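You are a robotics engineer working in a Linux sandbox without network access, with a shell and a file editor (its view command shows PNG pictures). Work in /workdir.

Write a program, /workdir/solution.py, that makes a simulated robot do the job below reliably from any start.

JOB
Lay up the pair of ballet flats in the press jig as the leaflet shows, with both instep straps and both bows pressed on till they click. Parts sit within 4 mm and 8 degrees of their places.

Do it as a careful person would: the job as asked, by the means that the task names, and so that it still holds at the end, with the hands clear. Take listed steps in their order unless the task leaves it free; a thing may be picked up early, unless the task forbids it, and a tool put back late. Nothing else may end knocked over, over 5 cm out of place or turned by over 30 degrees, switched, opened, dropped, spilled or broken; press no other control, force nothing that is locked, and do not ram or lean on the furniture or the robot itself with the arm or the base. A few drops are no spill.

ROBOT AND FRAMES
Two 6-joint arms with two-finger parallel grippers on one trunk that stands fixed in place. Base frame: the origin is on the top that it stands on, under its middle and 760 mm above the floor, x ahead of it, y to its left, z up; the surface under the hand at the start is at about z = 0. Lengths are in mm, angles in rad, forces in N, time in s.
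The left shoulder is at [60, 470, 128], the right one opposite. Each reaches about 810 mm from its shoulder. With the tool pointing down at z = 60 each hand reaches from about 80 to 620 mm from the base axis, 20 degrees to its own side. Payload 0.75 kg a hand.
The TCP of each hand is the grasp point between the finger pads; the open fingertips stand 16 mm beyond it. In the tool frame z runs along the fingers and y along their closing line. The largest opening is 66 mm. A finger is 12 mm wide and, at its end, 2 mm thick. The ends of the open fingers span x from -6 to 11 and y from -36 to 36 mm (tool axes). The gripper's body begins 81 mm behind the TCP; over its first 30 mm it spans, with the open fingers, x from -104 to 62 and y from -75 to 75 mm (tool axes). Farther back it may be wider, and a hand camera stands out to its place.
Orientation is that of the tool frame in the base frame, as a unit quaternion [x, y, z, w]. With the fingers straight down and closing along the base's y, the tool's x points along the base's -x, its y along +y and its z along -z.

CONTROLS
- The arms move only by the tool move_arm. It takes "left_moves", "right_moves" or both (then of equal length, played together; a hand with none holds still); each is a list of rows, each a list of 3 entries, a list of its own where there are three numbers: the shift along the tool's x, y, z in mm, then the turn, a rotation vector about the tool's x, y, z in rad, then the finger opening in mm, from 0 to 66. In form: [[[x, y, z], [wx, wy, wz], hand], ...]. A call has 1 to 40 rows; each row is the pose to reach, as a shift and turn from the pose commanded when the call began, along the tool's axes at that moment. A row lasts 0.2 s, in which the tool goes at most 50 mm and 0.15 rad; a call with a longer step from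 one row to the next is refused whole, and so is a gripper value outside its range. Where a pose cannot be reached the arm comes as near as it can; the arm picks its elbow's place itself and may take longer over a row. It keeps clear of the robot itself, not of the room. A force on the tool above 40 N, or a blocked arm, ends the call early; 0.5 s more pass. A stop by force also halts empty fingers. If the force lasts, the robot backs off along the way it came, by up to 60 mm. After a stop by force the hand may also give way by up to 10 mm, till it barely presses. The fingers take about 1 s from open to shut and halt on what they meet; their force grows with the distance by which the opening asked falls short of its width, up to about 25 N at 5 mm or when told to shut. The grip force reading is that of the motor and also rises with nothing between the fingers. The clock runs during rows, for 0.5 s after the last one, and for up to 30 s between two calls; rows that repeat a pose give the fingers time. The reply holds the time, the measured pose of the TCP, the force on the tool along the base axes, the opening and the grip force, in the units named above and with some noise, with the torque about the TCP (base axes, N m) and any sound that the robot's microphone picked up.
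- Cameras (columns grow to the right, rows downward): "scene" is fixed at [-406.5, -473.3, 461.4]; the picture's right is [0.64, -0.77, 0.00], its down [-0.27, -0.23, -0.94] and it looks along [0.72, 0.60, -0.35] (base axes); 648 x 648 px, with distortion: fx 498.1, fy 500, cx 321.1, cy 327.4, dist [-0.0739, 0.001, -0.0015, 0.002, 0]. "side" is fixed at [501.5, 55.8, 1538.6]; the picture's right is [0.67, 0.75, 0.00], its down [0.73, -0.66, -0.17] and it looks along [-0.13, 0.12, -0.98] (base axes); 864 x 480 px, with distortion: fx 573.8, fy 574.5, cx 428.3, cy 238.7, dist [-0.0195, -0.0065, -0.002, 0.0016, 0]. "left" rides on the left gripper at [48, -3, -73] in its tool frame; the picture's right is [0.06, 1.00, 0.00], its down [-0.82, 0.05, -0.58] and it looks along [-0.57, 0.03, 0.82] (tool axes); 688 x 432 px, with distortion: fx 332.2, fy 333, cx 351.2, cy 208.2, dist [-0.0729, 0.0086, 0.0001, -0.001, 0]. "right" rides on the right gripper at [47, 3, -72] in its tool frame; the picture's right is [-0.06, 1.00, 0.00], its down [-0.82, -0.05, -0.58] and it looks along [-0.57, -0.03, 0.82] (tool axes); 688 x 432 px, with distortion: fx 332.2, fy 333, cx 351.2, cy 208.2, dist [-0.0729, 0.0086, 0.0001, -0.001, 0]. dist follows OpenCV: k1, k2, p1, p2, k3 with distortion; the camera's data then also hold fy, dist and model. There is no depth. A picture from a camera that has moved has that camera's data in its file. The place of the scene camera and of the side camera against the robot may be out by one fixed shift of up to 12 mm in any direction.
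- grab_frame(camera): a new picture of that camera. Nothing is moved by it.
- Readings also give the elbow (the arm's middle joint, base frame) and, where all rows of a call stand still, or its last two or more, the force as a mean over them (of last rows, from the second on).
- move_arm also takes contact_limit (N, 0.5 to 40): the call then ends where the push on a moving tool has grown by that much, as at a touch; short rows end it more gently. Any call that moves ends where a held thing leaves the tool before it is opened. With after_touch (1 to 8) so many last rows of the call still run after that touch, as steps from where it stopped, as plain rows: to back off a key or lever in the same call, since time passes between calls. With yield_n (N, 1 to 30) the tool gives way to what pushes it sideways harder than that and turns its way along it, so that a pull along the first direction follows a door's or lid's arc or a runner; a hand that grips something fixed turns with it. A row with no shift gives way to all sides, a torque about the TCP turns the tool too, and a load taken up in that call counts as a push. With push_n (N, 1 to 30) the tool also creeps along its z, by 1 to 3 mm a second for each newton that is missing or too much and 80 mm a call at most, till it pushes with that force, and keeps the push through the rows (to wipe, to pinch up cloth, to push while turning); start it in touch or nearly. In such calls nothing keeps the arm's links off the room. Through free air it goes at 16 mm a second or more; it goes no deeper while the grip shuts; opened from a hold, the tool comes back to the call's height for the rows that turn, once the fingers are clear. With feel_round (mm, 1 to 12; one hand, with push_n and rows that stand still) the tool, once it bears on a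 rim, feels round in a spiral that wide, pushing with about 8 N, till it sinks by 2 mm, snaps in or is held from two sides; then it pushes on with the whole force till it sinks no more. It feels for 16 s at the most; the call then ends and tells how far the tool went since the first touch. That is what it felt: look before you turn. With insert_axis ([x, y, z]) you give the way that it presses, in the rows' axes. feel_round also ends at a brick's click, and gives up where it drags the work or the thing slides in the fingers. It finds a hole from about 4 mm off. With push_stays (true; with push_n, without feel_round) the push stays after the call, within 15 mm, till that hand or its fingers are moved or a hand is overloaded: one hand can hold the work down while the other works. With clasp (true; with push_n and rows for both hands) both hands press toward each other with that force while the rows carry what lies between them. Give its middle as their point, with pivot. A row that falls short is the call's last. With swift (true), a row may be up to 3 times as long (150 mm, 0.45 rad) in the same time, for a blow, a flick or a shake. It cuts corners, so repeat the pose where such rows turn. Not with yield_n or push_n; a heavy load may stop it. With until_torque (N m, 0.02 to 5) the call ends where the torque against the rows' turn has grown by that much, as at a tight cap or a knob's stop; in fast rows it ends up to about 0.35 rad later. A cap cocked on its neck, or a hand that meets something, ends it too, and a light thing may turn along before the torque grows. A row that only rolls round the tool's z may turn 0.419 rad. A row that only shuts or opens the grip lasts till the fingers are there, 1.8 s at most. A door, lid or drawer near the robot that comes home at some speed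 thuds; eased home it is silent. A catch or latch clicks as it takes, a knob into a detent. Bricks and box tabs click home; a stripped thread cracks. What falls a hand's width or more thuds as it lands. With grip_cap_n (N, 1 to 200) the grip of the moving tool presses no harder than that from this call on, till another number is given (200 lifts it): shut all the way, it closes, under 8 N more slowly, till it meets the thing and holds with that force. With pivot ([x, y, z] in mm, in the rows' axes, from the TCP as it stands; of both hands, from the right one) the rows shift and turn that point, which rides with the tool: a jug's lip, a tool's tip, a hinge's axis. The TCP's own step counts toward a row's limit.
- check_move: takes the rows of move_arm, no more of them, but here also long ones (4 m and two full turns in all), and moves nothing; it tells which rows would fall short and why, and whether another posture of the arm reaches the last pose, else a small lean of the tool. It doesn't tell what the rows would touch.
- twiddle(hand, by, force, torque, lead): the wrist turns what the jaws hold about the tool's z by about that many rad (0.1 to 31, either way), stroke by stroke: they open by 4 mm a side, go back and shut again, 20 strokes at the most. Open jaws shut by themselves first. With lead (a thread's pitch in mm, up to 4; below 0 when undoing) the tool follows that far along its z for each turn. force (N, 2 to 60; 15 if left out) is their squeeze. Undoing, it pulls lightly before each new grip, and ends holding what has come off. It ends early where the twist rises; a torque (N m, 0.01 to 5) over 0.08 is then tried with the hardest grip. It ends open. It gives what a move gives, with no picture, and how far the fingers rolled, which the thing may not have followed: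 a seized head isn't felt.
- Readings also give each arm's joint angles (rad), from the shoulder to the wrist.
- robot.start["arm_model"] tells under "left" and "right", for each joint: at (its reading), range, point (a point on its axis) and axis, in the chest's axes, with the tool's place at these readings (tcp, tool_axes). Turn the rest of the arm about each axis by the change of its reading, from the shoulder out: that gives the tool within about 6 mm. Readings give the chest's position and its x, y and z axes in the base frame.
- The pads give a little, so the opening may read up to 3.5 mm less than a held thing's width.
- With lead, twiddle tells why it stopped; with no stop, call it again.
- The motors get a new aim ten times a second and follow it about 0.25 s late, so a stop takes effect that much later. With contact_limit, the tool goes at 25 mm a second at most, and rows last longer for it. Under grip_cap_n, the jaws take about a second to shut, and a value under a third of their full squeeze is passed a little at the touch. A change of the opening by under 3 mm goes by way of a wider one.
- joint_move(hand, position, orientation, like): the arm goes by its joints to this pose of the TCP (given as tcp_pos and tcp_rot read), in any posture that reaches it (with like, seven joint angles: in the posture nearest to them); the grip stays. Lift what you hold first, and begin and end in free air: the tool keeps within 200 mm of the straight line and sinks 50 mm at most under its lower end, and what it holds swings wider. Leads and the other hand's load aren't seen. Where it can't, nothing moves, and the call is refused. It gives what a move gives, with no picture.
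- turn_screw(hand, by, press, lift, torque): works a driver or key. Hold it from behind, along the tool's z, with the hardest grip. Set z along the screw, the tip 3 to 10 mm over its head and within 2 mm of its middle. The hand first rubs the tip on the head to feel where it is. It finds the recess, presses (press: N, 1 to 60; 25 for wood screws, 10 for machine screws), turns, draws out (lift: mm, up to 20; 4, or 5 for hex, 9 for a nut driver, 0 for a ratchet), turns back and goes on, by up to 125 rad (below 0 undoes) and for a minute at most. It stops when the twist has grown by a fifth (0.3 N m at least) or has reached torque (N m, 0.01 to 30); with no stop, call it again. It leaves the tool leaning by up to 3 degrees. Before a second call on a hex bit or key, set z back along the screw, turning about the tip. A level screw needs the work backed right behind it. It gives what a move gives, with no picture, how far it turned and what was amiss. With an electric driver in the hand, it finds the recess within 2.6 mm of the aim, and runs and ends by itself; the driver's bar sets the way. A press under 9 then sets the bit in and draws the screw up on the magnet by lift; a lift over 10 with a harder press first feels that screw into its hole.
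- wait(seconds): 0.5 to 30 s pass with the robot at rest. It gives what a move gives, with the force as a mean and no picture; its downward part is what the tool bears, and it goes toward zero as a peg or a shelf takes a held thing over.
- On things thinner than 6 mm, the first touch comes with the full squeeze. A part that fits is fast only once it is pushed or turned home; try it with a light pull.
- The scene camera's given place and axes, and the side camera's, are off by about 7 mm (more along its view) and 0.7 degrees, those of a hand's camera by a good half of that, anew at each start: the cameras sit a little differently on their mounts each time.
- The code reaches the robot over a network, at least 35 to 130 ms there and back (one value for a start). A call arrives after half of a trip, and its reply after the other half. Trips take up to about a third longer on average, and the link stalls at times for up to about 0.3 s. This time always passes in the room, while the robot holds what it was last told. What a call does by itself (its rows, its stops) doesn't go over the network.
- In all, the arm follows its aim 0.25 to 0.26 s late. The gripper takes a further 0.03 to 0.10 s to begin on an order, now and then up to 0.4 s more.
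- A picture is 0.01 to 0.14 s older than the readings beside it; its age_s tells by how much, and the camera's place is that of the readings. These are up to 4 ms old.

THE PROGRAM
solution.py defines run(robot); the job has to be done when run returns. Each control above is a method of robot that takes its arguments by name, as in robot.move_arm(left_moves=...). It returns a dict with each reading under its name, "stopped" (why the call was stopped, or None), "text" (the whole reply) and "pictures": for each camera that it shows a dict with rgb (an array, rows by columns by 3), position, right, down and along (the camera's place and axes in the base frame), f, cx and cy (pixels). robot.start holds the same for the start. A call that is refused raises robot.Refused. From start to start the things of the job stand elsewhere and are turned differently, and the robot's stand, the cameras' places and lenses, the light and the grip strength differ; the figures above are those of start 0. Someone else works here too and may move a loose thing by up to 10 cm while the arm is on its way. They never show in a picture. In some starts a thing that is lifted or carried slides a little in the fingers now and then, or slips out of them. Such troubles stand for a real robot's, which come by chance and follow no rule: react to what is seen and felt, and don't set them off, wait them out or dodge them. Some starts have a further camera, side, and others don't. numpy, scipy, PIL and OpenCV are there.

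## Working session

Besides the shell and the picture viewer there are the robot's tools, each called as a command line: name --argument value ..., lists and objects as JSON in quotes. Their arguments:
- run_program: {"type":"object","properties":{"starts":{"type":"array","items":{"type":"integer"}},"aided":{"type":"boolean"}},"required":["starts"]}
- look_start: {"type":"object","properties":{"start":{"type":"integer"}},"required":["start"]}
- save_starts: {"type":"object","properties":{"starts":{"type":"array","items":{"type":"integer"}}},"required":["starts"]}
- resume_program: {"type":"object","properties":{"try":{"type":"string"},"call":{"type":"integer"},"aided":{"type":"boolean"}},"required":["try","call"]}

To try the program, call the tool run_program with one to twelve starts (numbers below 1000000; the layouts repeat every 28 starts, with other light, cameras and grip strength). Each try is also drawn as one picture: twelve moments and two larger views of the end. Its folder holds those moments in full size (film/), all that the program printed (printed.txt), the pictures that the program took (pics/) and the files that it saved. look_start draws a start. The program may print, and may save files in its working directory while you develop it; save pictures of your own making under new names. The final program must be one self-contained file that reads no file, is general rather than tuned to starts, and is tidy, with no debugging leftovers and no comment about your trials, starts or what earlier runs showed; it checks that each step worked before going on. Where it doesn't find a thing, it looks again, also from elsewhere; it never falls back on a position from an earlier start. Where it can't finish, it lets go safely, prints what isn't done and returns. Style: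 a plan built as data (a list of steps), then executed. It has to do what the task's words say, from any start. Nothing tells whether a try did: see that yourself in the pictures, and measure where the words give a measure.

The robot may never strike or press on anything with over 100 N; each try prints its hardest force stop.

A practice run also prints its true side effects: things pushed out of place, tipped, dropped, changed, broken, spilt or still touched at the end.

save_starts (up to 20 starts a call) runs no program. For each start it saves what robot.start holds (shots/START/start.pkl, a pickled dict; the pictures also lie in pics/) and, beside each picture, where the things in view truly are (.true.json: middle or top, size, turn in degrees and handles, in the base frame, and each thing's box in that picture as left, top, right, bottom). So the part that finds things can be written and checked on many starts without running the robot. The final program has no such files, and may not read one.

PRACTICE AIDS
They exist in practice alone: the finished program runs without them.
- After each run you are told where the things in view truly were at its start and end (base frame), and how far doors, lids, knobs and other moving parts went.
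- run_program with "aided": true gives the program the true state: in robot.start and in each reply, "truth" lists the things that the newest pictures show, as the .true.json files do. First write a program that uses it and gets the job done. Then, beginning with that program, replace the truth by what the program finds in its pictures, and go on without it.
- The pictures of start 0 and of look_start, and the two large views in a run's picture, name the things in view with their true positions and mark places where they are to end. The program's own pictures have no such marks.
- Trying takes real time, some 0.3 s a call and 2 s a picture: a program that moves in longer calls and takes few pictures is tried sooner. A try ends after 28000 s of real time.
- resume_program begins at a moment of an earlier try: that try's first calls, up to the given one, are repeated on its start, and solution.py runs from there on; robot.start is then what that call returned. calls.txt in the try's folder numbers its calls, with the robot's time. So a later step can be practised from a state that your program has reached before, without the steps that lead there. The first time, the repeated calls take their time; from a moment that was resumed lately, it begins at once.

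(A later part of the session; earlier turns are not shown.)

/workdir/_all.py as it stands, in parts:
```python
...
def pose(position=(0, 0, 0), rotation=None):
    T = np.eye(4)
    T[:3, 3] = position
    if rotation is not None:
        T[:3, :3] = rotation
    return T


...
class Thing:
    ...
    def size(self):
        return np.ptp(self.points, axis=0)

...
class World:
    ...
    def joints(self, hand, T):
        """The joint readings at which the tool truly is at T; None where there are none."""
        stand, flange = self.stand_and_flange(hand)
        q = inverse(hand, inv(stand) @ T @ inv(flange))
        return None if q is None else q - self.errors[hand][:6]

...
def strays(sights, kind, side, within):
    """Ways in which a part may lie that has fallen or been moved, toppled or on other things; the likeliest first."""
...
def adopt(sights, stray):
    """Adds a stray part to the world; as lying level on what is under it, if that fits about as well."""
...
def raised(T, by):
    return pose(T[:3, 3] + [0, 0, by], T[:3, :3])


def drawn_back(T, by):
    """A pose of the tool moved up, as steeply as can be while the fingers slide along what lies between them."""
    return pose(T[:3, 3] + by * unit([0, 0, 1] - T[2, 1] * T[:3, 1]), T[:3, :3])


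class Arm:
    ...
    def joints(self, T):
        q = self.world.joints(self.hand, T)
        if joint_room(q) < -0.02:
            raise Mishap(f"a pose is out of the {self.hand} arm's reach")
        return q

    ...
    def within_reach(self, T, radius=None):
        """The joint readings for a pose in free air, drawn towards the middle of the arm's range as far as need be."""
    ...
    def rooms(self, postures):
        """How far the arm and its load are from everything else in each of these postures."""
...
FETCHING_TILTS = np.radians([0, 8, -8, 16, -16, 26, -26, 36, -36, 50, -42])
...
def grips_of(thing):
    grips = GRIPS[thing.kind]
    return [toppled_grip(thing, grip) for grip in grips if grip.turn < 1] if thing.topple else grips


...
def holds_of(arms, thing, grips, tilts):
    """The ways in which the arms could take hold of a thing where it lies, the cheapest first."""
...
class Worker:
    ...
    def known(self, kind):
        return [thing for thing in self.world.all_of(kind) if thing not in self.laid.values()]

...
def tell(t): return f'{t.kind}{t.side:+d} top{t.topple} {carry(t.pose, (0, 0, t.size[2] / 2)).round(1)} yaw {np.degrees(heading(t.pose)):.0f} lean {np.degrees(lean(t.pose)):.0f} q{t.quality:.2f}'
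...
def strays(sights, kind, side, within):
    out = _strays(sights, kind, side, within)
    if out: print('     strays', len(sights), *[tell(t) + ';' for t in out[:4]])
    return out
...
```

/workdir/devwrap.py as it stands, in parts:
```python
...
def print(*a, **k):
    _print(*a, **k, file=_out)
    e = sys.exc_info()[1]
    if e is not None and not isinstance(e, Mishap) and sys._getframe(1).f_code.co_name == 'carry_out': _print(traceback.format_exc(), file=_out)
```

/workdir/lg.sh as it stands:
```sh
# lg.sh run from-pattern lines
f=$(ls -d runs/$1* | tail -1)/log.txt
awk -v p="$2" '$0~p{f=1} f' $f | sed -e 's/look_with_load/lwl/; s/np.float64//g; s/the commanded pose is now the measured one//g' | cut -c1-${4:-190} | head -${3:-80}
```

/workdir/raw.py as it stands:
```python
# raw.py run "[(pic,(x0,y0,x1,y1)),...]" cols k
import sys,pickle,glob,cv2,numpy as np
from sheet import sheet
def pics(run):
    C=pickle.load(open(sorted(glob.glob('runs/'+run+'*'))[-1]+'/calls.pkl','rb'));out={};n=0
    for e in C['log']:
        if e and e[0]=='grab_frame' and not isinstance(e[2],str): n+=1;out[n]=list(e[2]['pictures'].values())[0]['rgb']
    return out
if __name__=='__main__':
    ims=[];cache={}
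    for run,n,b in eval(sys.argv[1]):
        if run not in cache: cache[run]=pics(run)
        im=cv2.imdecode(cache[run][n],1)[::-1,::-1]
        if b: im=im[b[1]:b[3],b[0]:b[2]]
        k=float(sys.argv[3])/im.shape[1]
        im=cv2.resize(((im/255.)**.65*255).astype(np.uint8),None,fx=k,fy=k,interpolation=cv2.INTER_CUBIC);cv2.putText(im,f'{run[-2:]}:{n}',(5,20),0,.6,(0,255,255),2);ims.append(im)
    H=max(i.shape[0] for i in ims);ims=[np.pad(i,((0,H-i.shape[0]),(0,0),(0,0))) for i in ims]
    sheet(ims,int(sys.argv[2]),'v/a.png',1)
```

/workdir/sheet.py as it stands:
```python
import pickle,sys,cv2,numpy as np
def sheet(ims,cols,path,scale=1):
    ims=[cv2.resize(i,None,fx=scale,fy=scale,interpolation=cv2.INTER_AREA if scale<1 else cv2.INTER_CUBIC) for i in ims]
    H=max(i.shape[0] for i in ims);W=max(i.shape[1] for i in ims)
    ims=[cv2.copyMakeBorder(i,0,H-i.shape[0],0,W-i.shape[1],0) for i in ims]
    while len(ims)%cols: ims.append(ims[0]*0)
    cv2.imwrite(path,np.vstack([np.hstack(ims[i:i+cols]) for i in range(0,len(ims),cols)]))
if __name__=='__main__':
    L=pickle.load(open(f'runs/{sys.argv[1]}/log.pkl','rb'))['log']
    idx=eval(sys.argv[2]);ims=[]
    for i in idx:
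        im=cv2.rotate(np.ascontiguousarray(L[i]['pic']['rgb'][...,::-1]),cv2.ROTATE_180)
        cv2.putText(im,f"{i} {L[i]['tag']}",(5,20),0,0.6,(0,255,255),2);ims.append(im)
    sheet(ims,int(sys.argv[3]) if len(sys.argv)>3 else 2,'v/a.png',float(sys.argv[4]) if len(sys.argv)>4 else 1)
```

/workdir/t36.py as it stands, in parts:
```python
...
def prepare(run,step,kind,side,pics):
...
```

```bash
cd /workdir && ./lg.sh 030_start108 "STEP strap 1" 200 200 | grep -vE "^     c[0-9]" | head -24; echo; ./lg.sh 030_start116 "STEP strap -1" 200 200 | grep -vE "^     c[0-9]" | head -30
```

```text
STEP strap 1 call 933 real 1197 cpu 94
     hold left cost 0.0 [0.0, 0.0, 4.0, 12.0, 0.0, 54.8, 12.0] lean 0
   pic179 c937 pick<pick tray:0.96/108/2/2 bow:0.84/72/1/1 strap:0.89/171/0/0
   pic180 c941 pick<pick tray:0.95/98/2/2 bow:0.84/78/0/0 strap:0.88/182/0/0
   DROP strap way [332. 148. 111.]
lay left strap: dropped on purpose
   LOST strap [334. 148. 127.]
     strays 1 strap+1 top() [329.1 129.1  40.2] yaw 5 lean 6 q0.56; strap+1 top() [331.5 126.8  29.9] yaw 5 lean 6 q0.48; strap+1 top(0, 180) [332.3 109.9  52. ] yaw -157 lean 35 q0.23; strap+1 top(0,
   pic181 c958 search<search upper:0.72/287/1/1 jig:0.74/110/5/5 upper:0.82/130/2/2 strap:0.96/46/0/0 bow:0.77/29/0/0
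   pic182 c961 look_closely<looks_round upper:0.77/310/1/1 jig:0.84/105/2/2
   pic183 c964 look_closely<looks_round jig:0.71/164/1/1 upper:0.78/250/2/2 upper:0.71/316/3/3 bow:0.85/40/1/1
     strays 3 strap+1 top() [329.  131.4  39.2] yaw -179 lean 28 q0.42; strap+1 top() [329.3 130.2  39. ] yaw -179 lean 18 q0.33; strap+1 top() [333.6 130.5  37. ] yaw 11 lean 2 q0.21; strap+1 top() [
   pic184 c967 look_closely<looks_round upper:0.67/287/1/1 jig:0.77/85/1/1 tray:0.97/73/1/1 bow:0.82/40/1/1
     strays 1 strap+1 top() [329.  134.3  47.1] yaw -1 lean 3 q0.53; strap+1 top(0, 90) [312.7  86.3  36. ] yaw -44 lean 0 q-0.20; strap+1 top(0, 180) [316.2  92.4  45. ] yaw 151 lean 0 q-0.20;
   pic185 c970 search<search upper:0.74/251/1/1 jig:0.88/105/3/3 upper:0.74/127/1/1
     strays 1 strap+1 top(0, 180) [328.7 133.7  31. ] yaw 8 lean 2 q0.31; strap+1 top() [351.2 144.   38.4] yaw -93 lean 6 q0.26; strap+1 top(0, 90) [362.  147.2  27.3] yaw -76 lean 0 q-0.20;
   pic186 c973 search<search upper:0.70/161/1/1 jig:0.77/114/0/0 bow:0.85/32/0/0
     strays 1 strap+1 top() [328.7 129.5  41.6] yaw -171 lean 9 q0.42; strap+1 top() [338.6 125.8  29. ] yaw 13 lean 5 q0.37; strap+1 top(0, 90) [340.2 124.9  15.9] yaw 3 lean 9 q0.30; strap+1 top(0, 
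   pic187 c976 search<search jig:0.80/113/1/1 upper:0.78/293/2/2 upper:0.76/202/1/1 tray:0.97/67/3/3 bow:0.85/31/0/0
     strays 1 strap+1 top() [331.  130.7  32.7] yaw -177 lean 4 q0.60; strap+1 top() [328.4 130.4  41. ] yaw -176 lean 6 q0.50; strap+1 top(0, 180) [349.8 104.7  29.8] yaw -102 lean 27 q0.22; strap+1 
   pic188 c979 search<search jig:0.93/112/1/1 upper:0.78/302/3/3 upper:0.77/180/4/4 tray:0.89/48/9/9 strap:0.92/71/1/1
   pic189 c983 search<search jig:0.88/65/1/1
   pic190 c987 search<search tray:0.96/154/0/0 jig:0.73/104/5/5 upper:0.67/196/4/4
     strays 1 strap+1 top() [331.2 130.9  32.2] yaw 3 lean 5 q0.53; strap+1 top() [328.6 130.7  41.1] yaw 4 lean 4 q0.47; strap+1 top(0, 180) [349.6 103.9  29. ] yaw 78 lean 27 q0.29; strap+1 top(0, 1

STEP strap -1 call 1518 real 1987 cpu 200
     hold right cost 1.7 [0.0, 0.0, 4.0, 12.0, 0.0, 54.8, 12.0] lean 8
   pic330 c1522 pick<pick strap:0.82/144/0/0
   pic331 c1526 pick<pick strap:0.87/156/1/1
   DROP strap way [316. -63. 112.]
lay right strap: dropped on purpose
   LOST strap [323. -63. 126.]
     strays 1 strap+1 top() [319.  -73.   42.5] yaw 43 lean 2 q0.27; strap+1 top() [319.1 -73.   34. ] yaw 46 lean 5 q0.26; strap+1 top(0, 180) [332.4 -44.6  43.9] yaw -33 lean 1 q0.16; strap+1 top(0,
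   pic332 c1544 search<search jig:0.80/103/1/1 upper:0.57/268/3/3 upper:0.75/166/1/1 tray:0.96/72/0/0 strap:0.89/35/0/0
     strays 1 strap+1 top() [293.8 -81.7  44.6] yaw 142 lean 4 q0.24; strap+1 top(0, 180) [299.  -44.9  44.2] yaw 37 lean 0 q-0.20;
   pic333 c1547 search<search jig:0.86/121/3/3 upper:0.76/244/2/2 upper:0.76/179/1/1 bow:0.81/33/0/0 strap:0.00/0/4/4
   pic334 c1550 search<search jig:0.83/104/2/2 upper:0.67/285/12/12 upper:0.84/130/2/2 tray:0.94/100/1/1 strap:0.84/65/1/1
     strays 1 strap+1 top(0, 180) [331.6 -50.9  43.3] yaw 128 lean 5 q0.42;
   pic335 c1553 search<search jig:0.85/102/1/1 upper:0.69/218/1/1 tray:0.98/99/0/0 upper:0.71/165/1/1 strap:0.75/48/0/0
     strays 1 strap+1 top() [321.3 -74.2  42.7] yaw 29 lean 9 q0.24; strap+1 top() [325.  -72.2  31.8] yaw 26 lean 13 q0.18; strap+1 top(0, 90) [312.9 -28.5  34.4] yaw -173 lean 10 q0.04; strap+1 top(
   pic336 c1556 search<search upper:0.73/201/1/1 jig:0.53/112/2/2 upper:0.63/80/1/1 strap:0.00/0/0/0 bow:0.88/14/0/0
     strays 1 strap+1 top() [ -90.3 -210.6   15.4] yaw 3 lean 16 q0.23; strap+1 top(0, 90) [-94.7 313.1   7.9] yaw 162 lean 0 q0.00; strap+1 top(0, 180) [-80.  122.4  16.8] yaw -64 lean 0 q0.00; strap
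   pic337 c1560 search<search jig:0.58/56/0/0
     strays 1 strap+1 top() [335.7 -77.8  21.1] yaw 46 lean 21 q0.30; strap+1 top() [347.5 -71.4  43.9] yaw 75 lean 0 q-0.20; strap+1 top(0, 90) [341.  -45.4  34.9] yaw -21 lean 0 q-0.20; strap+1 top(
   pic338 c1564 search<search jig:0.84/128/2/2 upper:0.67/263/1/1 tray:0.90/137/1/1 upper:0.68/111/0/0 bow:0.83/31/1/1
     strays 1 strap+1 top() [316.2 -75.9  37.8] yaw -131 lean 9 q0.33; strap+1 top() [318.  -76.   31.1] yaw -131 lean 9 q0.30; strap+1 top(0, 180) [357.6 -89.8  51.4] yaw -91 lean 6 q0.27; strap+1 to
   pic339 c1567 search<search jig:0.88/109/3/3 upper:0.70/217/1/1 upper:0.73/225/3/3 strap:0.81/58/0/0 tray:0.87/75/0/0
     strays 1 strap+1 top() [318.9 -76.6  43. ] yaw 39 lean 6 q0.35; strap+1 top() [318.2 -74.8  39.9] yaw 39 lean 6 q0.31; strap+1 top(0, 90) [299.3 -90.5  25.6] yaw 100 lean 18 q0.15; strap+1 top(0,
   pic340 c1570 search<search upper:0.70/288/1/1 bow:0.80/79/1/1
   pic341 c1573 search<search bow:0.78/53/2/2
   pic342 c1576 search<search bow:0.63/79/1/1
   pic343 c1579 search<search 
   pic344 c1582 search<search 
   pic345 c1585 search<search 
   pic346 c1588 search<search 
```

```bash
cd /workdir && python3 raw.py "[('030_start107',n,(170,80,530,350)) for n in (131,133,136,138)]+[('030_start108',n,(170,80,530,350)) for n in (182,183,184,185)]+[('030_start116',n,(170,80,530,350)) for n in (332,333,335,336)]" 4 320
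```

```text
(no output)
```

View /workdir/v/a.png

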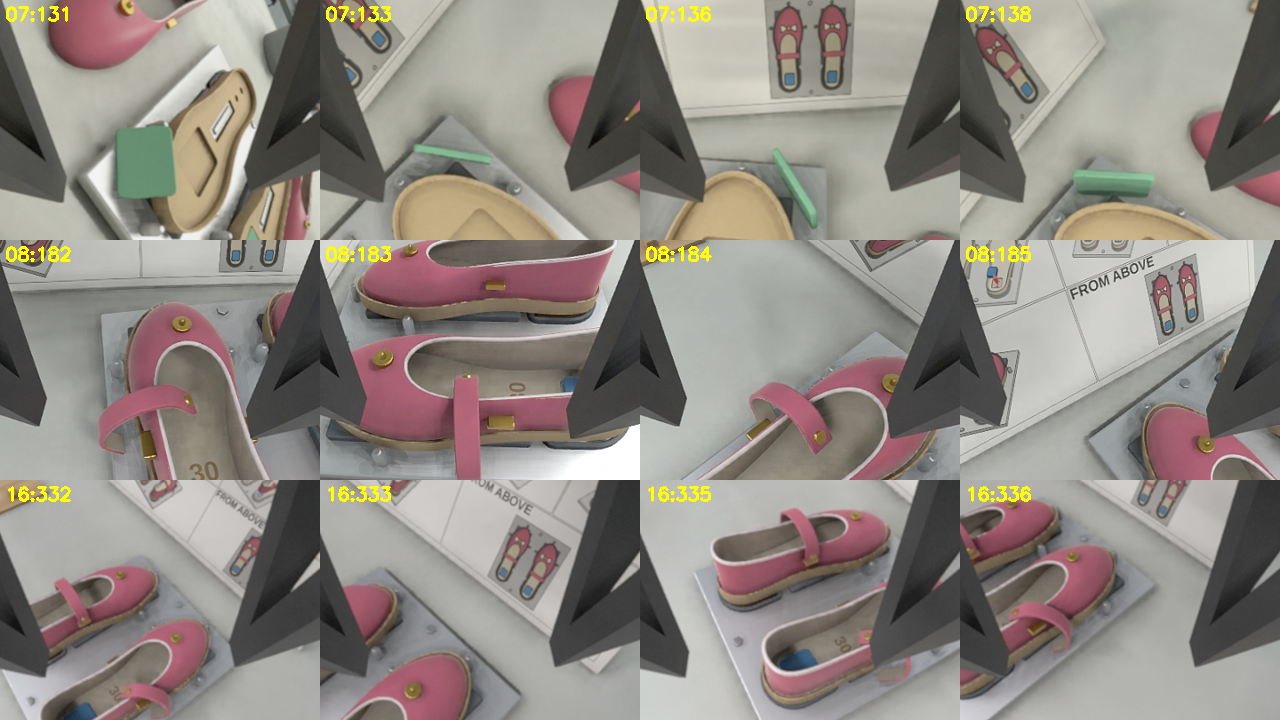

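```bash
cd /workdir && cat src/j_arm.py src/i_room.py
```

```text
# ---------------------------------------------------------------- moving an arm

FINGERTIP = np.array([3.0, 0.0, 15.7])
WIDE_OPEN = 66.0
JOINTS = np.arange(6)
# By how much each joint comes to rest beyond its order when it has turned forwards (first row) or backwards, and by
# how much more the shoulder does so for each mm that the arm reaches out.
JOINT_LAG = np.array([[-1, -4, 1, -3, -6, -2.7], [1.3, -1, 15.6, 3.7, 4, 2.8]]) / 1e3
SHOULDER_LAG = np.outer([20.5, 72], JOINTS == 1) / 1e6
RUN_UP = np.array([0.012, 0.016, 0.018, 0.022, 0.016, 0.024])


class Mishap(Exception):
    """A step did not go as it should, and may be tried again."""


class Refusal(Mishap):
    """The robot has refused a move."""


class NotFound(Mishap):
    """A thing has been sought all over the bench in vain."""


def down(x, y, z, yaw=0.0, tilt=0.0):
    """A pose with the fingers downwards; the camera looks towards the yaw, and the tilt swings the tips that way."""
    return pose((x, y, z), rot_z(yaw) @ rot_y(-tilt) @ TOOL_DOWN)


def raised(T, by):
    return pose(T[:3, 3] + [0, 0, by], T[:3, :3])


def drawn_back(T, by):
    """A pose of the tool moved up, as steeply as can be while the fingers slide along what lies between them."""
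    return pose(T[:3, 3] + by * unit([0, 0, 1] - T[2, 1] * T[:3, 1]), T[:3, :3])


class Arm:
    """One arm. Its joints stick and lag, so exact poses are always approached the same way, from above."""

    def __init__(self, robot, world, hand):
        self.robot, self.world, self.hand = robot, world, hand
        self.load, self.hold, self.held_width = None, None, 0.0
        self.parked, self.at_rest, self.refused = False, False, []
        self.backwards, self.trims = np.zeros(6, int), np.zeros((2, 6))
        self.read(robot.start)
        self.given_mount = inv(self.reading) @ given_pose(robot.start["pictures"][hand])

    def listen(self, reply):
        heard = " ".join(line for line in reply["text"].lower().splitlines() if line.startswith("heard"))
        for word in re.findall(r"snap|click|pop", heard):
            self.world.clicked = word != "pop"
            self.world.popped |= word == "pop"
        return reply

    def read(self, reply):
        self.listen(reply)
        rotation = Rotation.from_quat(reply[self.hand + "_tcp_rot"]).as_matrix()
        self.reading = pose(reply[self.hand + "_tcp_pos"], rotation)
        self.q, self.at_rest = inverse(self.hand, self.reading), False
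        self.width = reply[self.hand + "_gripper_width"]
        self.push = reply[self.hand + "_wrist_force"][2]

    def picture(self):
        """A picture that belongs to the last readings."""
        if not self.at_rest:
            self.wait(0.5)
        return self.listen(self.robot.grab_frame(camera=self.hand))["pictures"][self.hand]

    def wait(self, seconds):
        self.read(self.robot.wait(seconds=seconds))
        self.at_rest = True

    @property
    def tool(self):
        return self.world.tool(self.hand, self.q)

    @property
    def holds_load(self):
        return self.width > self.held_width - 4

    def joints(self, T):
        q = self.world.joints(self.hand, T)
        if joint_room(q) < -0.02:
            raise Mishap(f"a pose is out of the {self.hand} arm's reach")
        return q

    def set_opening(self, opening):
        row = [[0, 0, 0], [0, 0, 0], float(np.clip(opening, 0, WIDE_OPEN))]
        self.read(self.robot.move_arm(**{self.hand + "_moves": [row]}))

    def order(self, q):
        T = forward(self.hand, q)
        try:
            reply = self.robot.joint_move(hand=self.hand, position=T[:3, 3].tolist(), like=np.insert(q, 2, 0).tolist(),
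                                          orientation=Rotation.from_matrix(T[:3, :3]).as_quat().tolist())
        except self.robot.Refused as refusal:
            self.refused.append(q)
            raise Refusal(f"a move was refused ({refusal})") from None
        self.read(reply)
        self.parked, self.refused = False, [other for other in self.refused if np.abs(q - other).max() > 0.08]
        if reply["stopped"]:
            self.refused += [q] * ("force" in reply["stopped"])
            raise Mishap(f"a move was stopped ({reply['stopped']})")

    def lags(self, q):
        reach = np.linalg.norm(forward(self.hand, q)[:2, 3] - shoulder(self.hand)[:2])
        return JOINT_LAG + SHOULDER_LAG * reach + self.trims

    def send(self, goal):
        """Orders the joints so that they come to rest at these readings."""
        self.backwards = np.where(np.abs(goal - self.q) > 0.004, goal < self.q, self.backwards)
        self.order(goal - self.lags(goal)[self.backwards, JOINTS])

    def swing(self, goal):
        """Sends the joints on a long way; in stages, if that is refused as one move."""
        try:
            self.send(goal)
        except Refusal:
            for q in np.linspace(self.q, goal, 5)[1:]:
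                self.send(q)

    def allows(self, q, margin=0.0):
        """Whether a posture is within the joints' ranges and unlike any that has been refused."""
        return joint_room(q) > margin and all(np.abs(q - other).max() > 0.08 for other in self.refused)

    def within_reach(self, T, radius=None):
        """The joint readings for a pose in free air, drawn towards the middle of the arm's range as far as need be."""
        out = T[:2, 3] - shoulder(self.hand)[:2]
        distance = np.linalg.norm(out)
        for r in np.linspace(min(distance, radius or distance), 300, 40):
            q = self.world.joints(self.hand, pose([*(T[:2, 3] + out * (r / distance - 1)), T[2, 3]], T[:3, :3]))
            if q is not None:
                q[5] = np.clip(q[5], JOINT_LOW[5] + 0.01, JOINT_HIGH[5] - 0.01)
                if self.allows(q) and room_for_arm(self.world, self.hand, q, finger_balls(self.width)) > 0:
                    return q
        return None

    def rooms(self, postures):
        """How far the arm and its load are from everything else in each of these postures."""
        balls = finger_balls(self.width)
        if self.load:
            balls = np.vstack([balls, load_balls(self.load, self.load.pose)])
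        things = [thing for thing in self.world.things if not thing.holder]
        return np.array([min(room_for_arm(self.world, self.hand, q, balls) + 10,
                             room_among(things, placed(self.world.tool(self.hand, q), np.vstack([balls, BODY_BALLS]))))
                         for q in postures])

    def with_headroom(self, T):
        """A pose drawn back as far as the wide open fingers need to clear what stands round."""
        things = [thing for thing in self.world.things if not thing.holder]
        return drawn_back(T, clash(things, placed(T, finger_balls(WIDE_OPEN) + [0, 0, 0, 3])))

    def way_is_clear(self, start, end, margin):
        """Whether a move by the joints keeps this far from everything, or at least gains room towards its middle."""
        room = self.rooms(np.linspace(start, end, 2 + int(np.abs(end - start).max() / 0.06)))
        ramp = np.arange(len(room)) * margin / 5 - 3
        return (room >= np.minimum(margin, np.minimum(room[0] + ramp, room[-1] + ramp[::-1]))).all()

    def ways_to(self, goal):
        """Rows of postures that lead to a goal, ever higher up and nearer to the arm's base."""
        yield [goal]
        ends = [self.world.tool(self.hand, q) for q in (self.q, goal)]
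        above = [self.within_reach(raised(T, max(100 - T[2, 3], 0))) for T in ends]
        for height, radius in ((100, None), (130, None), (170, None), (150, 380), (230, 380), (300, 300), (340, 240)):
            first, last = (self.within_reach(raised(T, max(height - T[2, 3], 0)), radius) for T in ends)
            for way in ([last], [first], [first, last], [above[0], first, last, above[1]]):
                if all(q is not None for q in way):
                    yield way + [goal]

    def travel(self, goal):
        """Goes to these joint readings by the lowest way that is clear."""
        for margin in (22.0, 8.0):
            for way in self.ways_to(goal):
                if all(self.way_is_clear(a, b, margin) for a, b in zip([self.q] + way, way)):
                    for q in way:
                        self.swing(q)
                    return
        raise Mishap(f"the {self.hand} arm finds no clear way")

    def go_near(self, T):
        """Goes to a pose in free air, or as near to it as reach and room allow."""
        for lift in range(0, 150, 10):
            goal = self.within_reach(raised(T, lift))
            if goal is not None and self.rooms([goal])[0] > 9:
                with contextlib.suppress(Refusal):
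                    return self.travel(goal)
        raise Mishap(f"a pose is out of the {self.hand} arm's reach")

    def approach(self, T, from_afar=False):
        """Comes down to a pose with a short run-up in every joint, and learns by how much the joints lag there."""
        q = self.joints(T)
        back = np.linalg.solve(jacobian(self.hand, q), np.r_[T[2, :3], 0, 0, 0]) * 20
        back = np.where(back > 0.003, 1, -1) * np.clip(np.abs(back), RUN_UP, 0.15)
        if from_afar:
            self.trims *= 0.5
        (self.travel if from_afar else self.send)(q + back)
        self.send(q)
        self.wait(0.8)
        if self.push > 11:
            self.refused.append(q)
            raise Mishap(f"the {self.hand} hand touches something")
        self.trims[self.backwards, JOINTS] += 0.7 * (self.q - q)
        self.trims = np.clip(self.trims, -0.02, 0.02)

    def lower(self, T):
        self.send(self.joints(T))

    def rise(self, by):
        """Draws back upwards; first the joints take up their slack, so that all of them set off together."""
        goal = self.within_reach(drawn_back(self.tool, by))
        if goal is None:
            raise Mishap(f"the {self.hand} arm cannot rise")
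        forwards, backwards = self.lags(self.q)
        share = 0.5 - np.clip((goal - self.q) / 0.02, -0.42, 0.42)
        self.order(self.q - forwards - share * (backwards - forwards))
        self.send(goal)

    def park(self):
        if not self.parked:
            self.go_near(down(260, 470 * SIDE[self.hand], 300))
            self.parked = True


# ---------------------------------------------------------------- room to move

# Balls (x, y, z, radius) that enclose the gripper's body, and the finger on its +y side when shut.
BODY_BALLS = np.array([(0, 50, -102, 32), (0, -50, -102, 32), (0, 0, -105, 38), (44, 0, -88, 24), (-80, 0, -118, 34),
                       (-42, 0, -122, 34), (0, 0, -150, 42), (0, 0, -200, 45)], float)
FINGER_BALLS = np.array([(3, 0.5, 13, 3), (2, 1.5, 4, 6), (0, 4, -10, 10), (0, 8, -28, 15), (0, 12, -56, 24)], float)
TRUNK = (((0, 0, 0), (0, 0, 70), 56), ((0, 0, 70), (-60, 0, 700), 36))
BASE_DRUMS, BASE_BOX = ((112, 88), (60, 170)), np.array([(-200, -75, 0), (-60, 75, 85)])
EASEL_DEPTH, EASEL_HEIGHT = 175.0, 266.0


def box_distance(points, low, high):
    beyond = np.maximum(low - points, points - high)
    return np.linalg.norm(np.maximum(beyond, 0), axis=1) + np.minimum(beyond.max(1), 0)


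def rod_distance(points, start, end, radius):
    start, along = np.asarray(start, float), np.subtract(end, start)
    share = np.clip((points - start) @ along / (along @ along), 0, 1)
    return np.linalg.norm(points - start - share[:, None] * along, axis=1) - radius


def drum_distance(points, radius, height):
    return box_distance(np.c_[np.linalg.norm(points[:, :2], axis=1), points[:, 2]], -1e3, np.array([radius, height]))


def thing_distance(thing, points):
    local = carry(inv(thing.pose), points)
    if thing.kind == "leaflet":
        before = local @ [-np.cos(LEAFLET_LEAN), 0, np.sin(LEAFLET_LEAN)]
        return np.maximum(before, box_distance(local, np.array([0, -212, 0]), np.array([EASEL_DEPTH, 212, EASEL_HEIGHT])))
    return box_distance(local, thing.points.min(0), thing.points.max(0))


def ground(things, points):
    """The height of what lies under each of these points."""
    view = inv(pose([*points[:, :2].mean(0), 2000], TOOL_DOWN))
    pieces = [piece for thing in things if thing.kind != "leaflet" for piece in pieces_of(thing.meshes, view @ thing.pose)]
    rays = carry(view, points)
    return np.maximum(2000 - cast_rays(pieces, rays / rays[:, 2:])[0], 0)


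def placed(T, balls):
    return np.c_[carry(T, balls[:, :3]), balls[:, 3]]


def finger_balls(opening):
    one = FINGER_BALLS + [0, opening / 2, 0, 0]
    return np.vstack([one, one * [1, -1, 1, 1]])


def load_balls(thing, T):
    """A thing's bounds as a grid of balls without size, for its pose T."""
    low, high = thing.points.min(0), thing.points.max(0)
    grid = np.meshgrid(*[np.linspace(a, b, 2 + int((b - a) / 45)) for a, b in zip(low, high)], 0)
    return placed(T, np.stack(grid, -1).reshape(-1, 4))


def link_balls(hand, q):
    _, (_, _, elbow, wrist, _, _), _ = linkage(hand, q)
    return ring(np.linspace(elbow, wrist, 4, endpoint=False), 42)


def room_among(things, balls):
    """The least distance between balls and things, or the bench."""
    distances = [balls[:, 2]] + [thing_distance(thing, balls[:, :3]) for thing in things]
    return (np.min(distances, axis=0) - balls[:, 3]).min()


def base_distance(hand, points):
    """How far points are from the space round an arm's base out of which the robot keeps its hands."""
    local = points - shoulder(hand) * [1, 1, 0]
    return np.min([drum_distance(local, *drum) for drum in BASE_DRUMS] + [box_distance(local, *BASE_BOX)], axis=0)


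def cell_distance(world, points):
    """How far points are from what stands tall: the trunk and the easel."""
    easels = [thing_distance(easel, points) for easel in world.all_of("leaflet")]
    return np.min([rod_distance(points, *rod) for rod in TRUNK] + easels, axis=0)


def room_for_arm(world, hand, q, extra):
    """The room that the cell leaves an arm at these joint readings, with further balls given in its tool's frame."""
    balls = np.vstack([BODY_BALLS, extra])
    true = np.vstack([placed(world.tool(hand, q), balls), link_balls(hand, q + world.errors[hand][:6])])
    return min((cell_distance(world, true[:, :3]) - true[:, 3]).min(),
               (base_distance(hand, carry(forward(hand, q), balls[:, :3])) - balls[:, 3]).min())


def clash(things, balls):
    """By how much balls, if they come from above, sink into things."""
    near = [thing for thing in things if (thing_distance(thing, balls[:, :3]) < balls[:, 3]).any()]
    rims = (balls[:, None, :3] + balls[:, None, 3:] * ring(circle(0.85, steps=6), -0.3)).reshape(-1, 3)
    return max((ground(near, rims) - rims[:, 2]).max(), 0) if near else 0.0
```

```bash
cd /workdir && ./lg.sh 030_start114 "STEP upper -1" 200 200 | grep -vE "^     strays" | sed -n 14,40p; echo; ./lg.sh 030_start115 "STEP bow 1" 200 180 | grep -vE "^     strays" | sed -n 14,60p
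```

```text
lay right upper: dropped on purpose
   LOST upper [173. -53. 113.]
     c854 r rise   tip [170.6 -55.7 132.1] off [-0.2 -0.6  0.1] dq [ 0  0  0 -1  3  3] F-5 w0.0
     c855 open 66 -> 65.8 moved [-0.   0.2  2.3] F-2
   pic180 c858 search<search jig:0.67/116/0/0 upper:0.64/226/4/4 tray:0.98/117/1/1 sole:0.70/89/3/3 insole:0.90/118/3/3
   pic181 c861 look_closely<looks_round jig:0.59/140/1/1 sole:0.81/146/7/7 insole:0.94/222/5/5 tray:0.98/79/0/0 upper:0.51/101/1/1
   pic182 c864 look_closely<looks_round jig:0.46/124/1/1 sole:0.61/117/1/1 insole:0.92/155/2/2 upper:0.65/206/1/1 gel:0.91/50/1/1
   pic183 c867 look_closely<looks_round jig:0.69/95/2/2 sole:0.86/53/1/1 insole:0.94/68/1/1 upper:0.57/294/2/2 gel:0.87/71/5/5
   SEARCH upper 4 views cpu 9: upper-1 top(90, 0) [194.4 -46.4  51.5] yaw 39 lean 44 q0.79 TRUE [198.0, -42.0, 52.0] 58.0 tilt 51
   RELAY upper-1 top(90, 0) [194.4 -46.4  51.5] yaw 39 lean 44 q0.79
     hold right cost 12.8 [-34.0, -5.5, 41.3, 45.3, 0.0, 34.4, 16.0] lean 39
lay right upper: a pose is out of the right arm's reach
     c869 r rise   tip [255.7 -55.3 171.5] off [-0.  -1.   0.3] dq [-1 -5  7  0 -3 -5] F-5 w65.8
   RELAY upper-1 top(90, 0) [194.4 -46.4  51.5] yaw 39 lean 44 q0.79
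     hold right cost 12.8 [-34.0, -5.5, 41.3, 45.3, 0.0, 34.4, 16.0] lean 39
lay right upper: a pose is out of the right arm's reach
     c871 r rise   tip [254.9 -55.2 206. ] off [-0.8 -0.  -0.5] dq [ 0 -3  6  3 -5  0] F-6 w65.8
   RELAY upper-1 top(90, 0) [194.4 -46.4  51.5] yaw 39 lean 44 q0.79
     hold right cost 12.8 [-34.0, -5.5, 41.3, 45.3, 0.0, 34.4, 16.0] lean 39
lay right upper: a pose is out of the right arm's reach
     c873 r rise   tip [254.3 -55.5 240.7] off [-0.6 -0.4 -0.3] dq [ 0 -3  6  1 -3  0] F-7 w65.8
   RELAY upper-1 top(90, 0) [194.4 -46.4  51.5] yaw 39 lean 44 q0.79
     hold right cost 12.8 [-34.0, -5.5, 41.3, 45.3, 0.0, 34.4, 16.0] lean 39
lay right upper: a pose is out of the right arm's reach
     c875 r rise   tip [253.4 -56.  275.3] off [-0.9 -0.6 -0.4] dq [ 0 -6 12  2 -5 -1] F-10 w65.8
   RELAY upper-1 top(90, 0) [194.4 -46.4  51.5] yaw 39 lean 44 q0.79
     hold right cost 12.8 [-34.0, -5.5, 41.3, 45.3, 0.0, 34.4, 16.0] lean 39

   LOST bow [364. 248. 142.]
     c1344 l rise   tip [354.5 247.8 163.1] off [ 0.7 -0.2 -1.6] dq [ 0  5 -2  0 -1  1] F-5 w0.0
     c1345 open 66 -> 65.7 moved [0.  0.1 2.4] F-2
   pic241 c1348 search<search jig:0.91/77/1/1 upper:0.73/185/3/3 upper:0.74/258/1/1 strap:0.85/69/0/0 strap:0.69/34/0/0
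   pic242 c1351 search<search upper:0.82/223/1/1 upper:0.86/53/1/1 strap:0.62/33/1/1
   pic243 c1354 search<search jig:0.79/115/5/5 upper:0.73/264/6/6 strap:0.79/79/1/1 upper:0.77/108/1/1 strap:0.68/63/2/2
   pic244 c1357 look_closely<looks_round upper:0.72/209/2/2 jig:0.86/99/3/3 strap:0.83/170/0/0 upper:0.73/234/1/1 strap:0.85/101/1/1
   pic245 c1362 look_closely<looks_round jig:0.87/143/3/3 upper:0.58/358/2/2 upper:0.77/175/2/2 strap:0.74/60/1/1 strap:0.82/46/0/0
   pic246 c1367 look_closely<looks_round upper:0.59/397/2/2 jig:0.90/71/4/4 upper:0.79/98/1/1 strap:0.78/109/1/1 tray:0.99/87/0/0
   SEARCH bow 6 views cpu 4: bow+1 top() [322.5 242.7  34.4] yaw 107 lean 1 q0.85 TRUE [318.0, 247.0, 33.0] 108.0 tilt 180
     hold left cost 0.9 [0.0, 0.0, 1.5, 6.0, 0.0, 36.3, 12.0] lean 8
   pic247 c1372 pick<pick upper:0.63/427/1/1 jig:0.91/94/3/3 upper:0.73/143/1/1 tray:0.96/87/1/1 strap:0.70/113/1/1 bow:0.85/68/1/1
     c1375 approach off [ 1.3 -0.5  3.7] yaw 1.0 trim [-2 -5 -3  2  1 -1] F11
   pic248 c1376 pick<pick upper:0.61/405/1/44 upper:0.72/126/1/1 jig:0.83/81/5/5 strap:0.54/115/1/1 tray:0.93/90/2/2 bow:0.89/73/10/10
     c1377 open 48 -> 49.5 moved [-7.  -6.3  0.2] F14
lay left bow: the left hand touches something
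     c1382 l rise   tip [323.4 240.2  93.4] off [-0.6  0.4  0.7] dq [ 2 -4  3 -4 -1  4] F-5 w48.9
     c1383 open 66 -> 65.8 moved [ 0.3 -0.3  1.2] F-4
     hold left cost 0.1 [0.0, 0.0, 1.5, 6.0, 0.0, 36.3, 12.0] lean 1
   pic249 c1387 pick<pick upper:0.66/431/1/25 jig:0.89/107/1/1 upper:0.77/151/1/1 strap:0.66/109/1/1 strap:0.79/54/0/0 bow:0.80/74/2/51
lay left bow: the left hand touches something
     c1392 l rise   tip [324.  244.6  91.3] off [-0.4 -0.1  0.4] dq [ 3  0 -1 -3  3  7] F-4 w65.6
     hold left cost 0.1 [0.0, 0.0, 1.5, 6.0, 0.0, 36.3, 12.0] lean 1
   pic250 c1395 pick<pick upper:0.59/419/2/2 jig:0.84/113/0/0 upper:0.76/159/0/0 strap:0.69/106/1/1 tray:0.99/74/0/0 bow:0.83/72/0/0
     c1398 approach off [1.4 0.9 1.1] yaw -3.8 trim [-2 -3 -2 -2  1 -3] F9
   pic251 c1399 pick<pick upper:0.54/439/9/9 jig:0.85/88/2/2 upper:0.70/156/2/2 strap:0.64/103/2/2 strap:0.89/47/0/0 bow:0.82/89/1/1
     c1400 open 48 -> 48.8 moved [-1.2 -0.8 -1.1] F3
     c1401 l lower  tip [325.1 241.2  45.1] off [ 0.4 -2.  12.6] dq [  0 -30  -8   8  18 -29] F39 w48.0
     c1402 open 54 -> 48.6 moved [ 0.8  0.3 -0.4] F30
lay left bow: the fingers do not get down round the bow
     c1404 l rise   tip [325.  240.6  80. ] off [-0.6 -0.8  0.3] dq [ 0  0 -1  5  1  2] F-5 w54.1
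     c1405 open 66 -> 66.1 moved [-0.1  0.4  1. ] F-5
     hold left cost 4.1 [0.0, 0.0, 1.5, 6.0, 0.0, 36.3, 12.0] lean 1
   pic252 c1408 pick<pick jig:0.83/122/1/1 upper:0.62/409/7/7 upper:0.79/161/1/1 strap:0.67/106/2/2 strap:0.75/33/0/0 bow:0.85/74/0/0
lay left bow: the left hand touches something
     c1413 l rise   tip [328.2 240.4  94.6] off [-0.1 -0.3  0.3] dq [ 2  0 -1 -1  1  4] F-5 w66.1
     hold left cost 4.0 [0.0, 0.0, 1.5, 6.0, 0.0, 36.3, 12.0] lean 1
   pic253 c1416 pick<pick upper:0.62/407/8/8 jig:0.87/117/0/0 upper:0.75/165/0/0 strap:0.65/110/1/1 strap:0.80/34/0/0 bow:0.87/73/2/2
     c1419 approach off [2.3 1.3 3.1] yaw -7.3 trim [-4 -6 -1 -4  0 -8] F10
   pic254 c1420 pick<pick upper:0.53/436/9/9 jig:0.86/82/0/0 upper:0.67/153/3/3 strap:0.74/88/2/2 strap:0.88/61/0/0 bow:0.80/77/0/0
     c1421 open 48 -> 47.6 moved [-0.2 -1.1 -2.9] F4
     c1424 approach off [-0.9 -0.3 -1.6] yaw 7.1 trim [-3 -4  0 -3 -1 -2] F4
     c1425 l lower  tip [325.4 239.5  45.3] off [ 0.1 -3.3 12.3] dq [  3 -24 -16   9  26 -22] F36 w47.2
     c1426 open 53 -> 47.7 moved [ 0.7 -0.  -0.6] F30
lay left bow: the fingers do not get down round the bow
     c1428 l rise   tip [324.5 237.4  79.7] off [-1.8 -1.9 -0. ] dq [5 0 0 5 0 0] F-5 w53.2
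     c1429 open 66 -> 66.0 moved [ 0.1 -0.2  1.5] F-2
```

```bash
cd /workdir && cat > t43.py <<'EOF'
from t36 import *
w,S=prepare('030_start114',('upper',-1),'upper',-1,[181,182,183])
p=np.array([194,-46])
f=strays(S,'upper',-1,lambda P:np.linalg.norm(P[:,:2]-p,axis=1)<53)
adopt(S,f[0]);t=w.known('upper')[0];print(tell(t))
arms=list(w.arms.values())
H=holds_of(arms,t,grips_of(t),FETCHING_TILTS)
for h in H[:14]:
    a=h.arm;size=t.size[0];T=drawn_back(t.pose@h.tool,45+.3*size)@pose((10+.25*size,0,0))
    out=[]
    for lift in (0,50,100,140):
        q=a.within_reach(raised(T,lift));out.append(None if q is None else round(a.rooms([q])[0]))
    print(a.hand,round(h.cost,1),np.round(h.grip,1),T[:3,3].round(),T[:3,2].round(2),out,w.world.joints(a.hand,T))
EOF
python3 t43.py
```

```text
upper-1 top(90, 0) [194.8 -46.5  51.5] yaw 39 lean 44 q0.79
right 3.5 [-34.   -5.5  41.3  45.3   0.   34.4  16. ] [ 80. -11. 140.] [ 0.2  -0.6  -0.77] [None, None, None, None] None
right 3.6 [-34.   -5.5  41.3  45.3   0.   34.4  16. ] [ 81. -18. 132.] [ 0.36 -0.53 -0.77] [None, None, None, None] [ 1.65  0.83  0.72 -0.34  2.15  1.16]
left 4.6 [-34.   -5.5  41.3  45.3   0.   34.4  16. ] [ 81. -18. 132.] [ 0.36 -0.53 -0.77] [14, 11, 13, 11] [ 1.71  0.17  1.84 -0.7   0.7   2.64]
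right 5.8 [-34.   -5.5  41.3  45.3   0.   34.4  16. ] [185.  25. 128.] [ 0.04 -0.66 -0.75] [21, 43, 81, None] None
left 6.5 [ 66.  -12.3  51.8  55.8   0.   20.8  16. ] [151.  41. 152.] [ 0.59 -0.38 -0.72] [42, 47, 51, 54] [ 1.65  0.07  1.95 -0.86  0.91  2.71]
left 6.6 [ 66.  -12.3  51.8  55.8   0.   20.8  16. ] [232. 107. 184.] [ 0.59 -0.38 -0.72] [92, 102, 105, 108] [ 1.39 -0.18  2.12 -0.79  0.77 -0.71]
right 6.8 [ 66.  -12.3  51.8  55.8   0.   20.8  16. ] [232. 107. 184.] [ 0.59 -0.38 -0.72] [34, 32, 35, 26] None
right 6.8 [ 66.  -12.3  51.8  55.8   0.   20.8  16. ] [151.  41. 152.] [ 0.59 -0.38 -0.72] [14, 10, 12, 13] None
left 6.9 [-34.   -5.5  41.3  45.3   0.   34.4  16. ] [187.  17. 118.] [-0.19 -0.7  -0.68] [32, 67, 103, 127] [ 1.09  0.11  2.04  1.07  0.56 -2.58]
left 6.9 [ 66.  -12.3  51.8  55.8   0.   20.8  16. ] [154.  38. 146.] [ 0.69 -0.29 -0.67] [31, 33, 35, 37] [ 1.69  0.16  1.88 -0.94  1.05  2.79]
left 7.8 [ 66.  -12.3  51.8  55.8   0.   20.8  16. ] [148.  46. 158.] [ 0.48 -0.46 -0.75] [54, 58, 62, 65] [ 1.6  -0.02  2.   -0.75  0.77  2.58]
left 7.8 [ 66.  -12.3  51.8  55.8   0.   20.8  16. ] [238. 106. 179.] [ 0.48 -0.46 -0.75] [86, 120, 123, 126] [ 1.29 -0.21  2.14 -0.58  0.62 -0.95]
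right 8.0 [-62.   -3.2  42.7  46.7   0.   39.2  16. ] [ 59. -29. 135.] [ 0.2  -0.6  -0.77] [None, None, None, None] [ 1.63  0.85  0.67 -0.16  2.25  1.25]
right 8.1 [-62.   -3.2  42.7  46.7   0.   39.2  16. ] [ 60. -22. 142.] [ 0.04 -0.66 -0.75] [12, 10, None, None] None
```

```bash
cd /workdir && for r in 030_start116 030_start118; do grep -E "^STOCK" runs/$r/log.txt | grep -oE "(leaflet|jig)\S+"; grep -E "SEARCH shank|^lay .* shank|DROP shank" runs/$r/log.txt | cut -c1-170 | head -24; done; grep -n "SEARCH shank" -B6 runs/030_start118/log.txt | grep -oE "pic[0-9]+" | head -20 | tr '\n' ' '
```

```text
jig(333,3)q0.73
leaflet(505,80)q0.84
   DROP shank way [390. 305.  73.]
lay left shank: dropped on purpose
   SEARCH shank 11 views cpu 8: shank+1 top() [445.2  77.9   4.1] yaw 91 lean 60 q0.94 TRUE [384.0, 300.0, 2.0] 0.0 tilt 0
lay left shank: the shank cannot be fetched from where it lies
lay left shank: the shank cannot be fetched from where it lies
lay left shank: the shank cannot be fetched from where it lies
   SEARCH shank 83 views cpu 71: shank+1 top() [535.5 292.3  10.4] yaw 4 lean 68 q0.87 TRUE [384.0, 300.0, 2.0] 0.0 tilt 0
lay left shank: the shank cannot be fetched from where it lies
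lay left shank: the shank cannot be fetched from where it lies
lay left shank: the shank cannot be fetched from where it lies
   SEARCH shank 19 views cpu 10: shank+1 top() [390.  300.7   0.4] yaw 0 lean 0 q0.97 TRUE [384.0, 300.0, 2.0] 0.0 tilt 0
   DROP shank way [296. -72.  94.]
lay right shank: dropped on purpose
   SEARCH shank 4 views cpu 4: shank+1 top() [292.5 -62.7  25.6] yaw -10 lean 0 q0.90 TRUE [283.0, -63.0, 27.0] 169.0 tilt 180
lay right shank: the shank does not sit in its place
lay right shank: the fingers shut to 0 mm on the shank
jig(319,-0)q0.76
leaflet(494,-25)q0.84
   DROP shank way [301.  87.  93.]
lay left shank: dropped on purpose
   SEARCH shank 101 views cpu 84: shank+1 top() [ 505.3 1022.9    4.7] yaw -89 lean 43 q0.35 TRUE [312.0, 110.0, 9.0] 260.0 tilt 15
lay left shank: the shank cannot be fetched from where it lies
lay left shank: the shank cannot be fetched from where it lies
lay left shank: the shank cannot be fetched from where it lies
   SEARCH shank 46 views cpu 38: shank+1 top() [624.2 189.5   5.9] yaw 2 lean 65 q0.86 TRUE [312.0, 110.0, 9.0] 260.0 tilt 15
lay left shank: the shank cannot be fetched from where it lies
lay left shank: the shank cannot be fetched from where it lies
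lay left shank: the shank cannot be fetched from where it lies
   SEARCH shank 8 views cpu 5: shank+1 top() [523.6 185.5   4.9] yaw 2 lean 74 q0.89 TRUE [312.0, 110.0, 9.0] 260.0 tilt 15
lay left shank: the shank cannot be fetched from where it lies
lay left shank: the shank cannot be fetched from where it lies
lay left shank: the shank cannot be fetched from where it lies
   SEARCH shank 72 views cpu 53: shank+1 top() [692.4 367.4   7.6] yaw 89 lean 67 q0.70 TRUE [312.0, 110.0, 9.0] 260.0 tilt 15
lay left shank: the shank cannot be fetched from where it lies
lay left shank: the shank cannot be fetched from where it lies
pic152 pic153 pic154 pic155 pic198 pic199 pic200 pic201 pic206 pic207 pic208 pic209 pic278 pic279 pic280 pic281 
```

```bash
cd /workdir && cat runs/0{19,20,21,22,23,24,25,26,27,28,29,30}_*/log.txt runs/031*/printed.txt 2>/dev/null | grep -E "^lay " | grep -v "on purpose" | sed -E 's/^lay (left|right) //; s/[0-9]+ mm/N mm/; s/\(stopped \((left|right) hand\)//; s/(left|right) (hand|arm)/\2/' | cut -c1-70 | sort | uniq -c | sort -rn | head -50; ls -d runs/0{19,2[0-9],30,31}_* | wc -l; ./lg.sh 030_start116 "STEP shank 1" 50 200 | grep -vE "^     c[0-9]" | head -30
```

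```text
     40 shank: the shank cannot be fetched from where it lies
     33 shank: the fingers shut to N mm on the shank
     23 sole: the sole cannot be fetched from where it lies
     22 bow: no bow is to be seen
     17 sole: the sole does not sit in its place
     14 heel: the heel does not sit in its place
     12 strap: the strap cannot be fetched from where it lies
     12 insole: a move was stopped : the force on the tool passed its limit at
     12 heel: the heel is not where it was
     11 upper: no upper is to be seen
     11 upper: a pose is out of the arm's reach
     11 sole: no sole is to be seen
     10 sole: the sole is not where it was
      9 shank: the shank is not where it was
      9 shank: the shank does not sit in its place
      8 upper: the upper does not sit in its place
      8 strap: the strap does not click
      8 bow: the bow does not click
      7 upper: the upper is not where it was
      7 cushion: the cushion is not where it was
      6 strap: no strap is to be seen
      6 cushion: no cushion is to be seen
      6 cushion: a move was stopped : the held thing left the tool; the comman
      5 sole: the sole does not show in the fingers
      4 shank: the hand touches something
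      4 gel: a move was stopped : the held thing left the tool; the commanded 
      4 cushion: the fingers shut to N mm on the cushion
      4 bow: the bow is not where it was
      3 upper: a move was stopped : the held thing left the tool; the commande
      3 shank: a move was stopped : the force on the tool passed its limit at 
      3 heel: the fingers shut to N mm on the heel
      3 heel: a move was stopped : the held thing left the tool; the commanded
      3 bow: the hand touches something
      3 bow: the fingers do not get down round the bow
      2 sole: a move was stopped : the held thing left the tool; the commanded
      2 sole: a move was stopped : the force on the tool passed its limit at 4
      2 shank: the shank does not show in the fingers
      2 heel: the fingers closed to N mm on the heel
      2 heel: no heel is to be seen
      2 gel: the gel is not where it was
      2 bow: a pose is out of the arm's reach
      1 upper: the sole is not where it was
      1 strap: there is no need to lift the strap
      1 strap: the strap is not where it was
      1 sole: the fingers closed to N mm on the sole
      1 shank: a pose is out of the arm's reach
      1 insole: the insole is not where it was
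      1 insole: the fingers shut to N mm on the insole
      1 insole: a move was stopped : the held thing left the tool; the command
      1 cushion: the cushion slipped out of the fingers
99
STEP shank 1 call 275 real 500 cpu 63
     hold left cost 0.0 [0.0, 0.0, -1.5, 1.0, 0.0, 11.4, 12.0] lean 0
   pic58 c279 pick<pick tray:0.96/55/1/1 insole:0.96/42/3/3 cushion:0.93/52/0/0 strap:0.95/106/0/0 bow:0.71/66/1/1 shank:0.94/104/7/7
   pic59 c283 pick<pick tray:0.94/47/2/2 strap:0.95/137/0/0 bow:0.75/80/1/1 shank:0.85/151/2/2
   DROP shank way [390. 305.  73.]
lay left shank: dropped on purpose
   LOST shank [397. 304.  88.]
     strays 1 shank+1 top(50, 0) [725.  645.9   5. ] yaw 46 lean 16 q0.74; shank+1 top(50, 0) [245.1 108.7  18.6] yaw 2 lean 6 q0.73; shank+1 top(50, 0) [720.7 641.3   6. ] yaw 46 lean 15 q0.70; shank
   pic60 c299 search<search jig:0.59/79/0/0 sole:0.92/85/0/0 insole:1.00/60/0/0 tray:0.89/68/0/0 strap:0.94/31/0/0
   pic61 c302 look_closely<looks_round 
   pic62 c305 look_closely<looks_round 
     strays 3 shank+1 top(50, 0) [728.9 633.4   4.4] yaw 96 lean 7 q0.26; shank+1 top(50, 0) [705.8 647.3   1.5] yaw -89 lean 0 q0.21; shank+1 top() [711.  638.4   2.6] yaw -89 lean 0 q0.00; shank+1 t
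   pic63 c308 look_closely<looks_round strap:0.88/95/3/3 bow:0.83/49/1/1
   pic64 c313 look_closely<looks_round jig:0.70/154/2/2 sole:0.88/107/1/1 upper:0.75/190/1/1 upper:0.72/159/1/1 sole:0.84/61/1/1
   pic65 c316 look_closely<looks_round sole:0.90/114/1/1 upper:0.75/181/2/2 jig:0.83/125/4/4 sole:0.85/50/0/0 strap:0.96/40/0/0
     strays 3 shank+1 top(50, 0) [240.8 109.   20. ] yaw 1 lean 13 q0.52; shank+1 top(50, 0) [262.4 101.9  16.5] yaw 0 lean 4 q0.46; shank+1 top() [248.7 100.6   1.1] yaw 1 lean 3 q0.42; shank+1 top(5
   pic66 c319 look_closely<looks_round jig:0.67/125/0/0 upper:0.68/278/3/3 sole:0.92/119/2/2
     strays 1 shank+1 top(50, 0) [446.1  65.8   9.7] yaw -89 lean 21 q0.63; shank+1 top(0, 50) [393.9 105.8  30.5] yaw -94 lean 4 q0.61; shank+1 top() [451.9  80.2  -3.8] yaw -87 lean 13 q0.39; shank+
   pic67 c322 search<search strap:0.95/118/0/0 bow:0.72/53/1/1
   pic68 c325 look_closely<looks_round sole:0.97/71/1/1 sole:0.92/69/1/1
   pic69 c328 look_closely<looks_round sole:0.89/119/0/0 jig:0.67/116/18/18 sole:0.83/50/0/0 upper:0.71/67/1/1 strap:0.88/93/1/1
     strays 3 shank+1 top(50, 0) [445.5  79.2   2.9] yaw 91 lean 9 q0.76; shank+1 top() [450.9  82.8   1. ] yaw -89 lean 1 q0.61; shank+1 top(50, 0) [449.8  53.8   6. ] yaw 90 lean 10 q0.49; shank+1 t
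   pic70 c331 look_closely<looks_round sole:0.84/115/1/1 bow:0.89/39/0/0
   SEARCH shank 11 views cpu 8: shank+1 top() [445.2  77.9   4.1] yaw 91 lean 60 q0.94 TRUE [384.0, 300.0, 2.0] 0.0 tilt 0
   RELAY shank+1 top() [445.2  77.9   4.1] yaw 91 lean 60 q0.94
lay left shank: the shank cannot be fetched from where it lies
   RELAY shank+1 top() [445.2  77.9   4.1] yaw 91 lean 60 q0.94
lay left shank: the shank cannot be fetched from where it lies
   RELAY shank+1 top() [445.2  77.9   4.1] yaw 91 lean 60 q0.94
lay left shank: the shank cannot be fetched from where it lies
```

```bash
cd /workdir && python3 raw.py "[('030_start116',n,None) for n in (60,67,71,72,73,74)]+[('030_start118',n,None) for n in (55,56,57,58,59,60)]" 3 425; ./lg.sh 030_start118 "STEP shank 1" 50 200 | grep -E "pic" | cut -c1-40 | head -14
```

```text
   pic53 c254 pick<pick tray:0.83/171/3/
   pic54 c258 pick<pick tray:0.84/172/3/
   pic55 c275 search<search jig:0.72/105
   pic56 c279 look_closely<looks_round s
   pic57 c282 look_closely<looks_round j
   pic58 c285 look_closely<looks_round s
   pic59 c288 look_closely<looks_round j
   pic60 c291 look_closely<looks_round j
   pic61 c294 look_closely<looks_round s
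   pic62 c298 look_closely<looks_round s
   pic63 c301 look_closely<looks_round s
   pic64 c304 look_closely<looks_round s
   pic65 c308 search<search jig:0.79/136
   pic66 c312 look_closely<looks_round j
```

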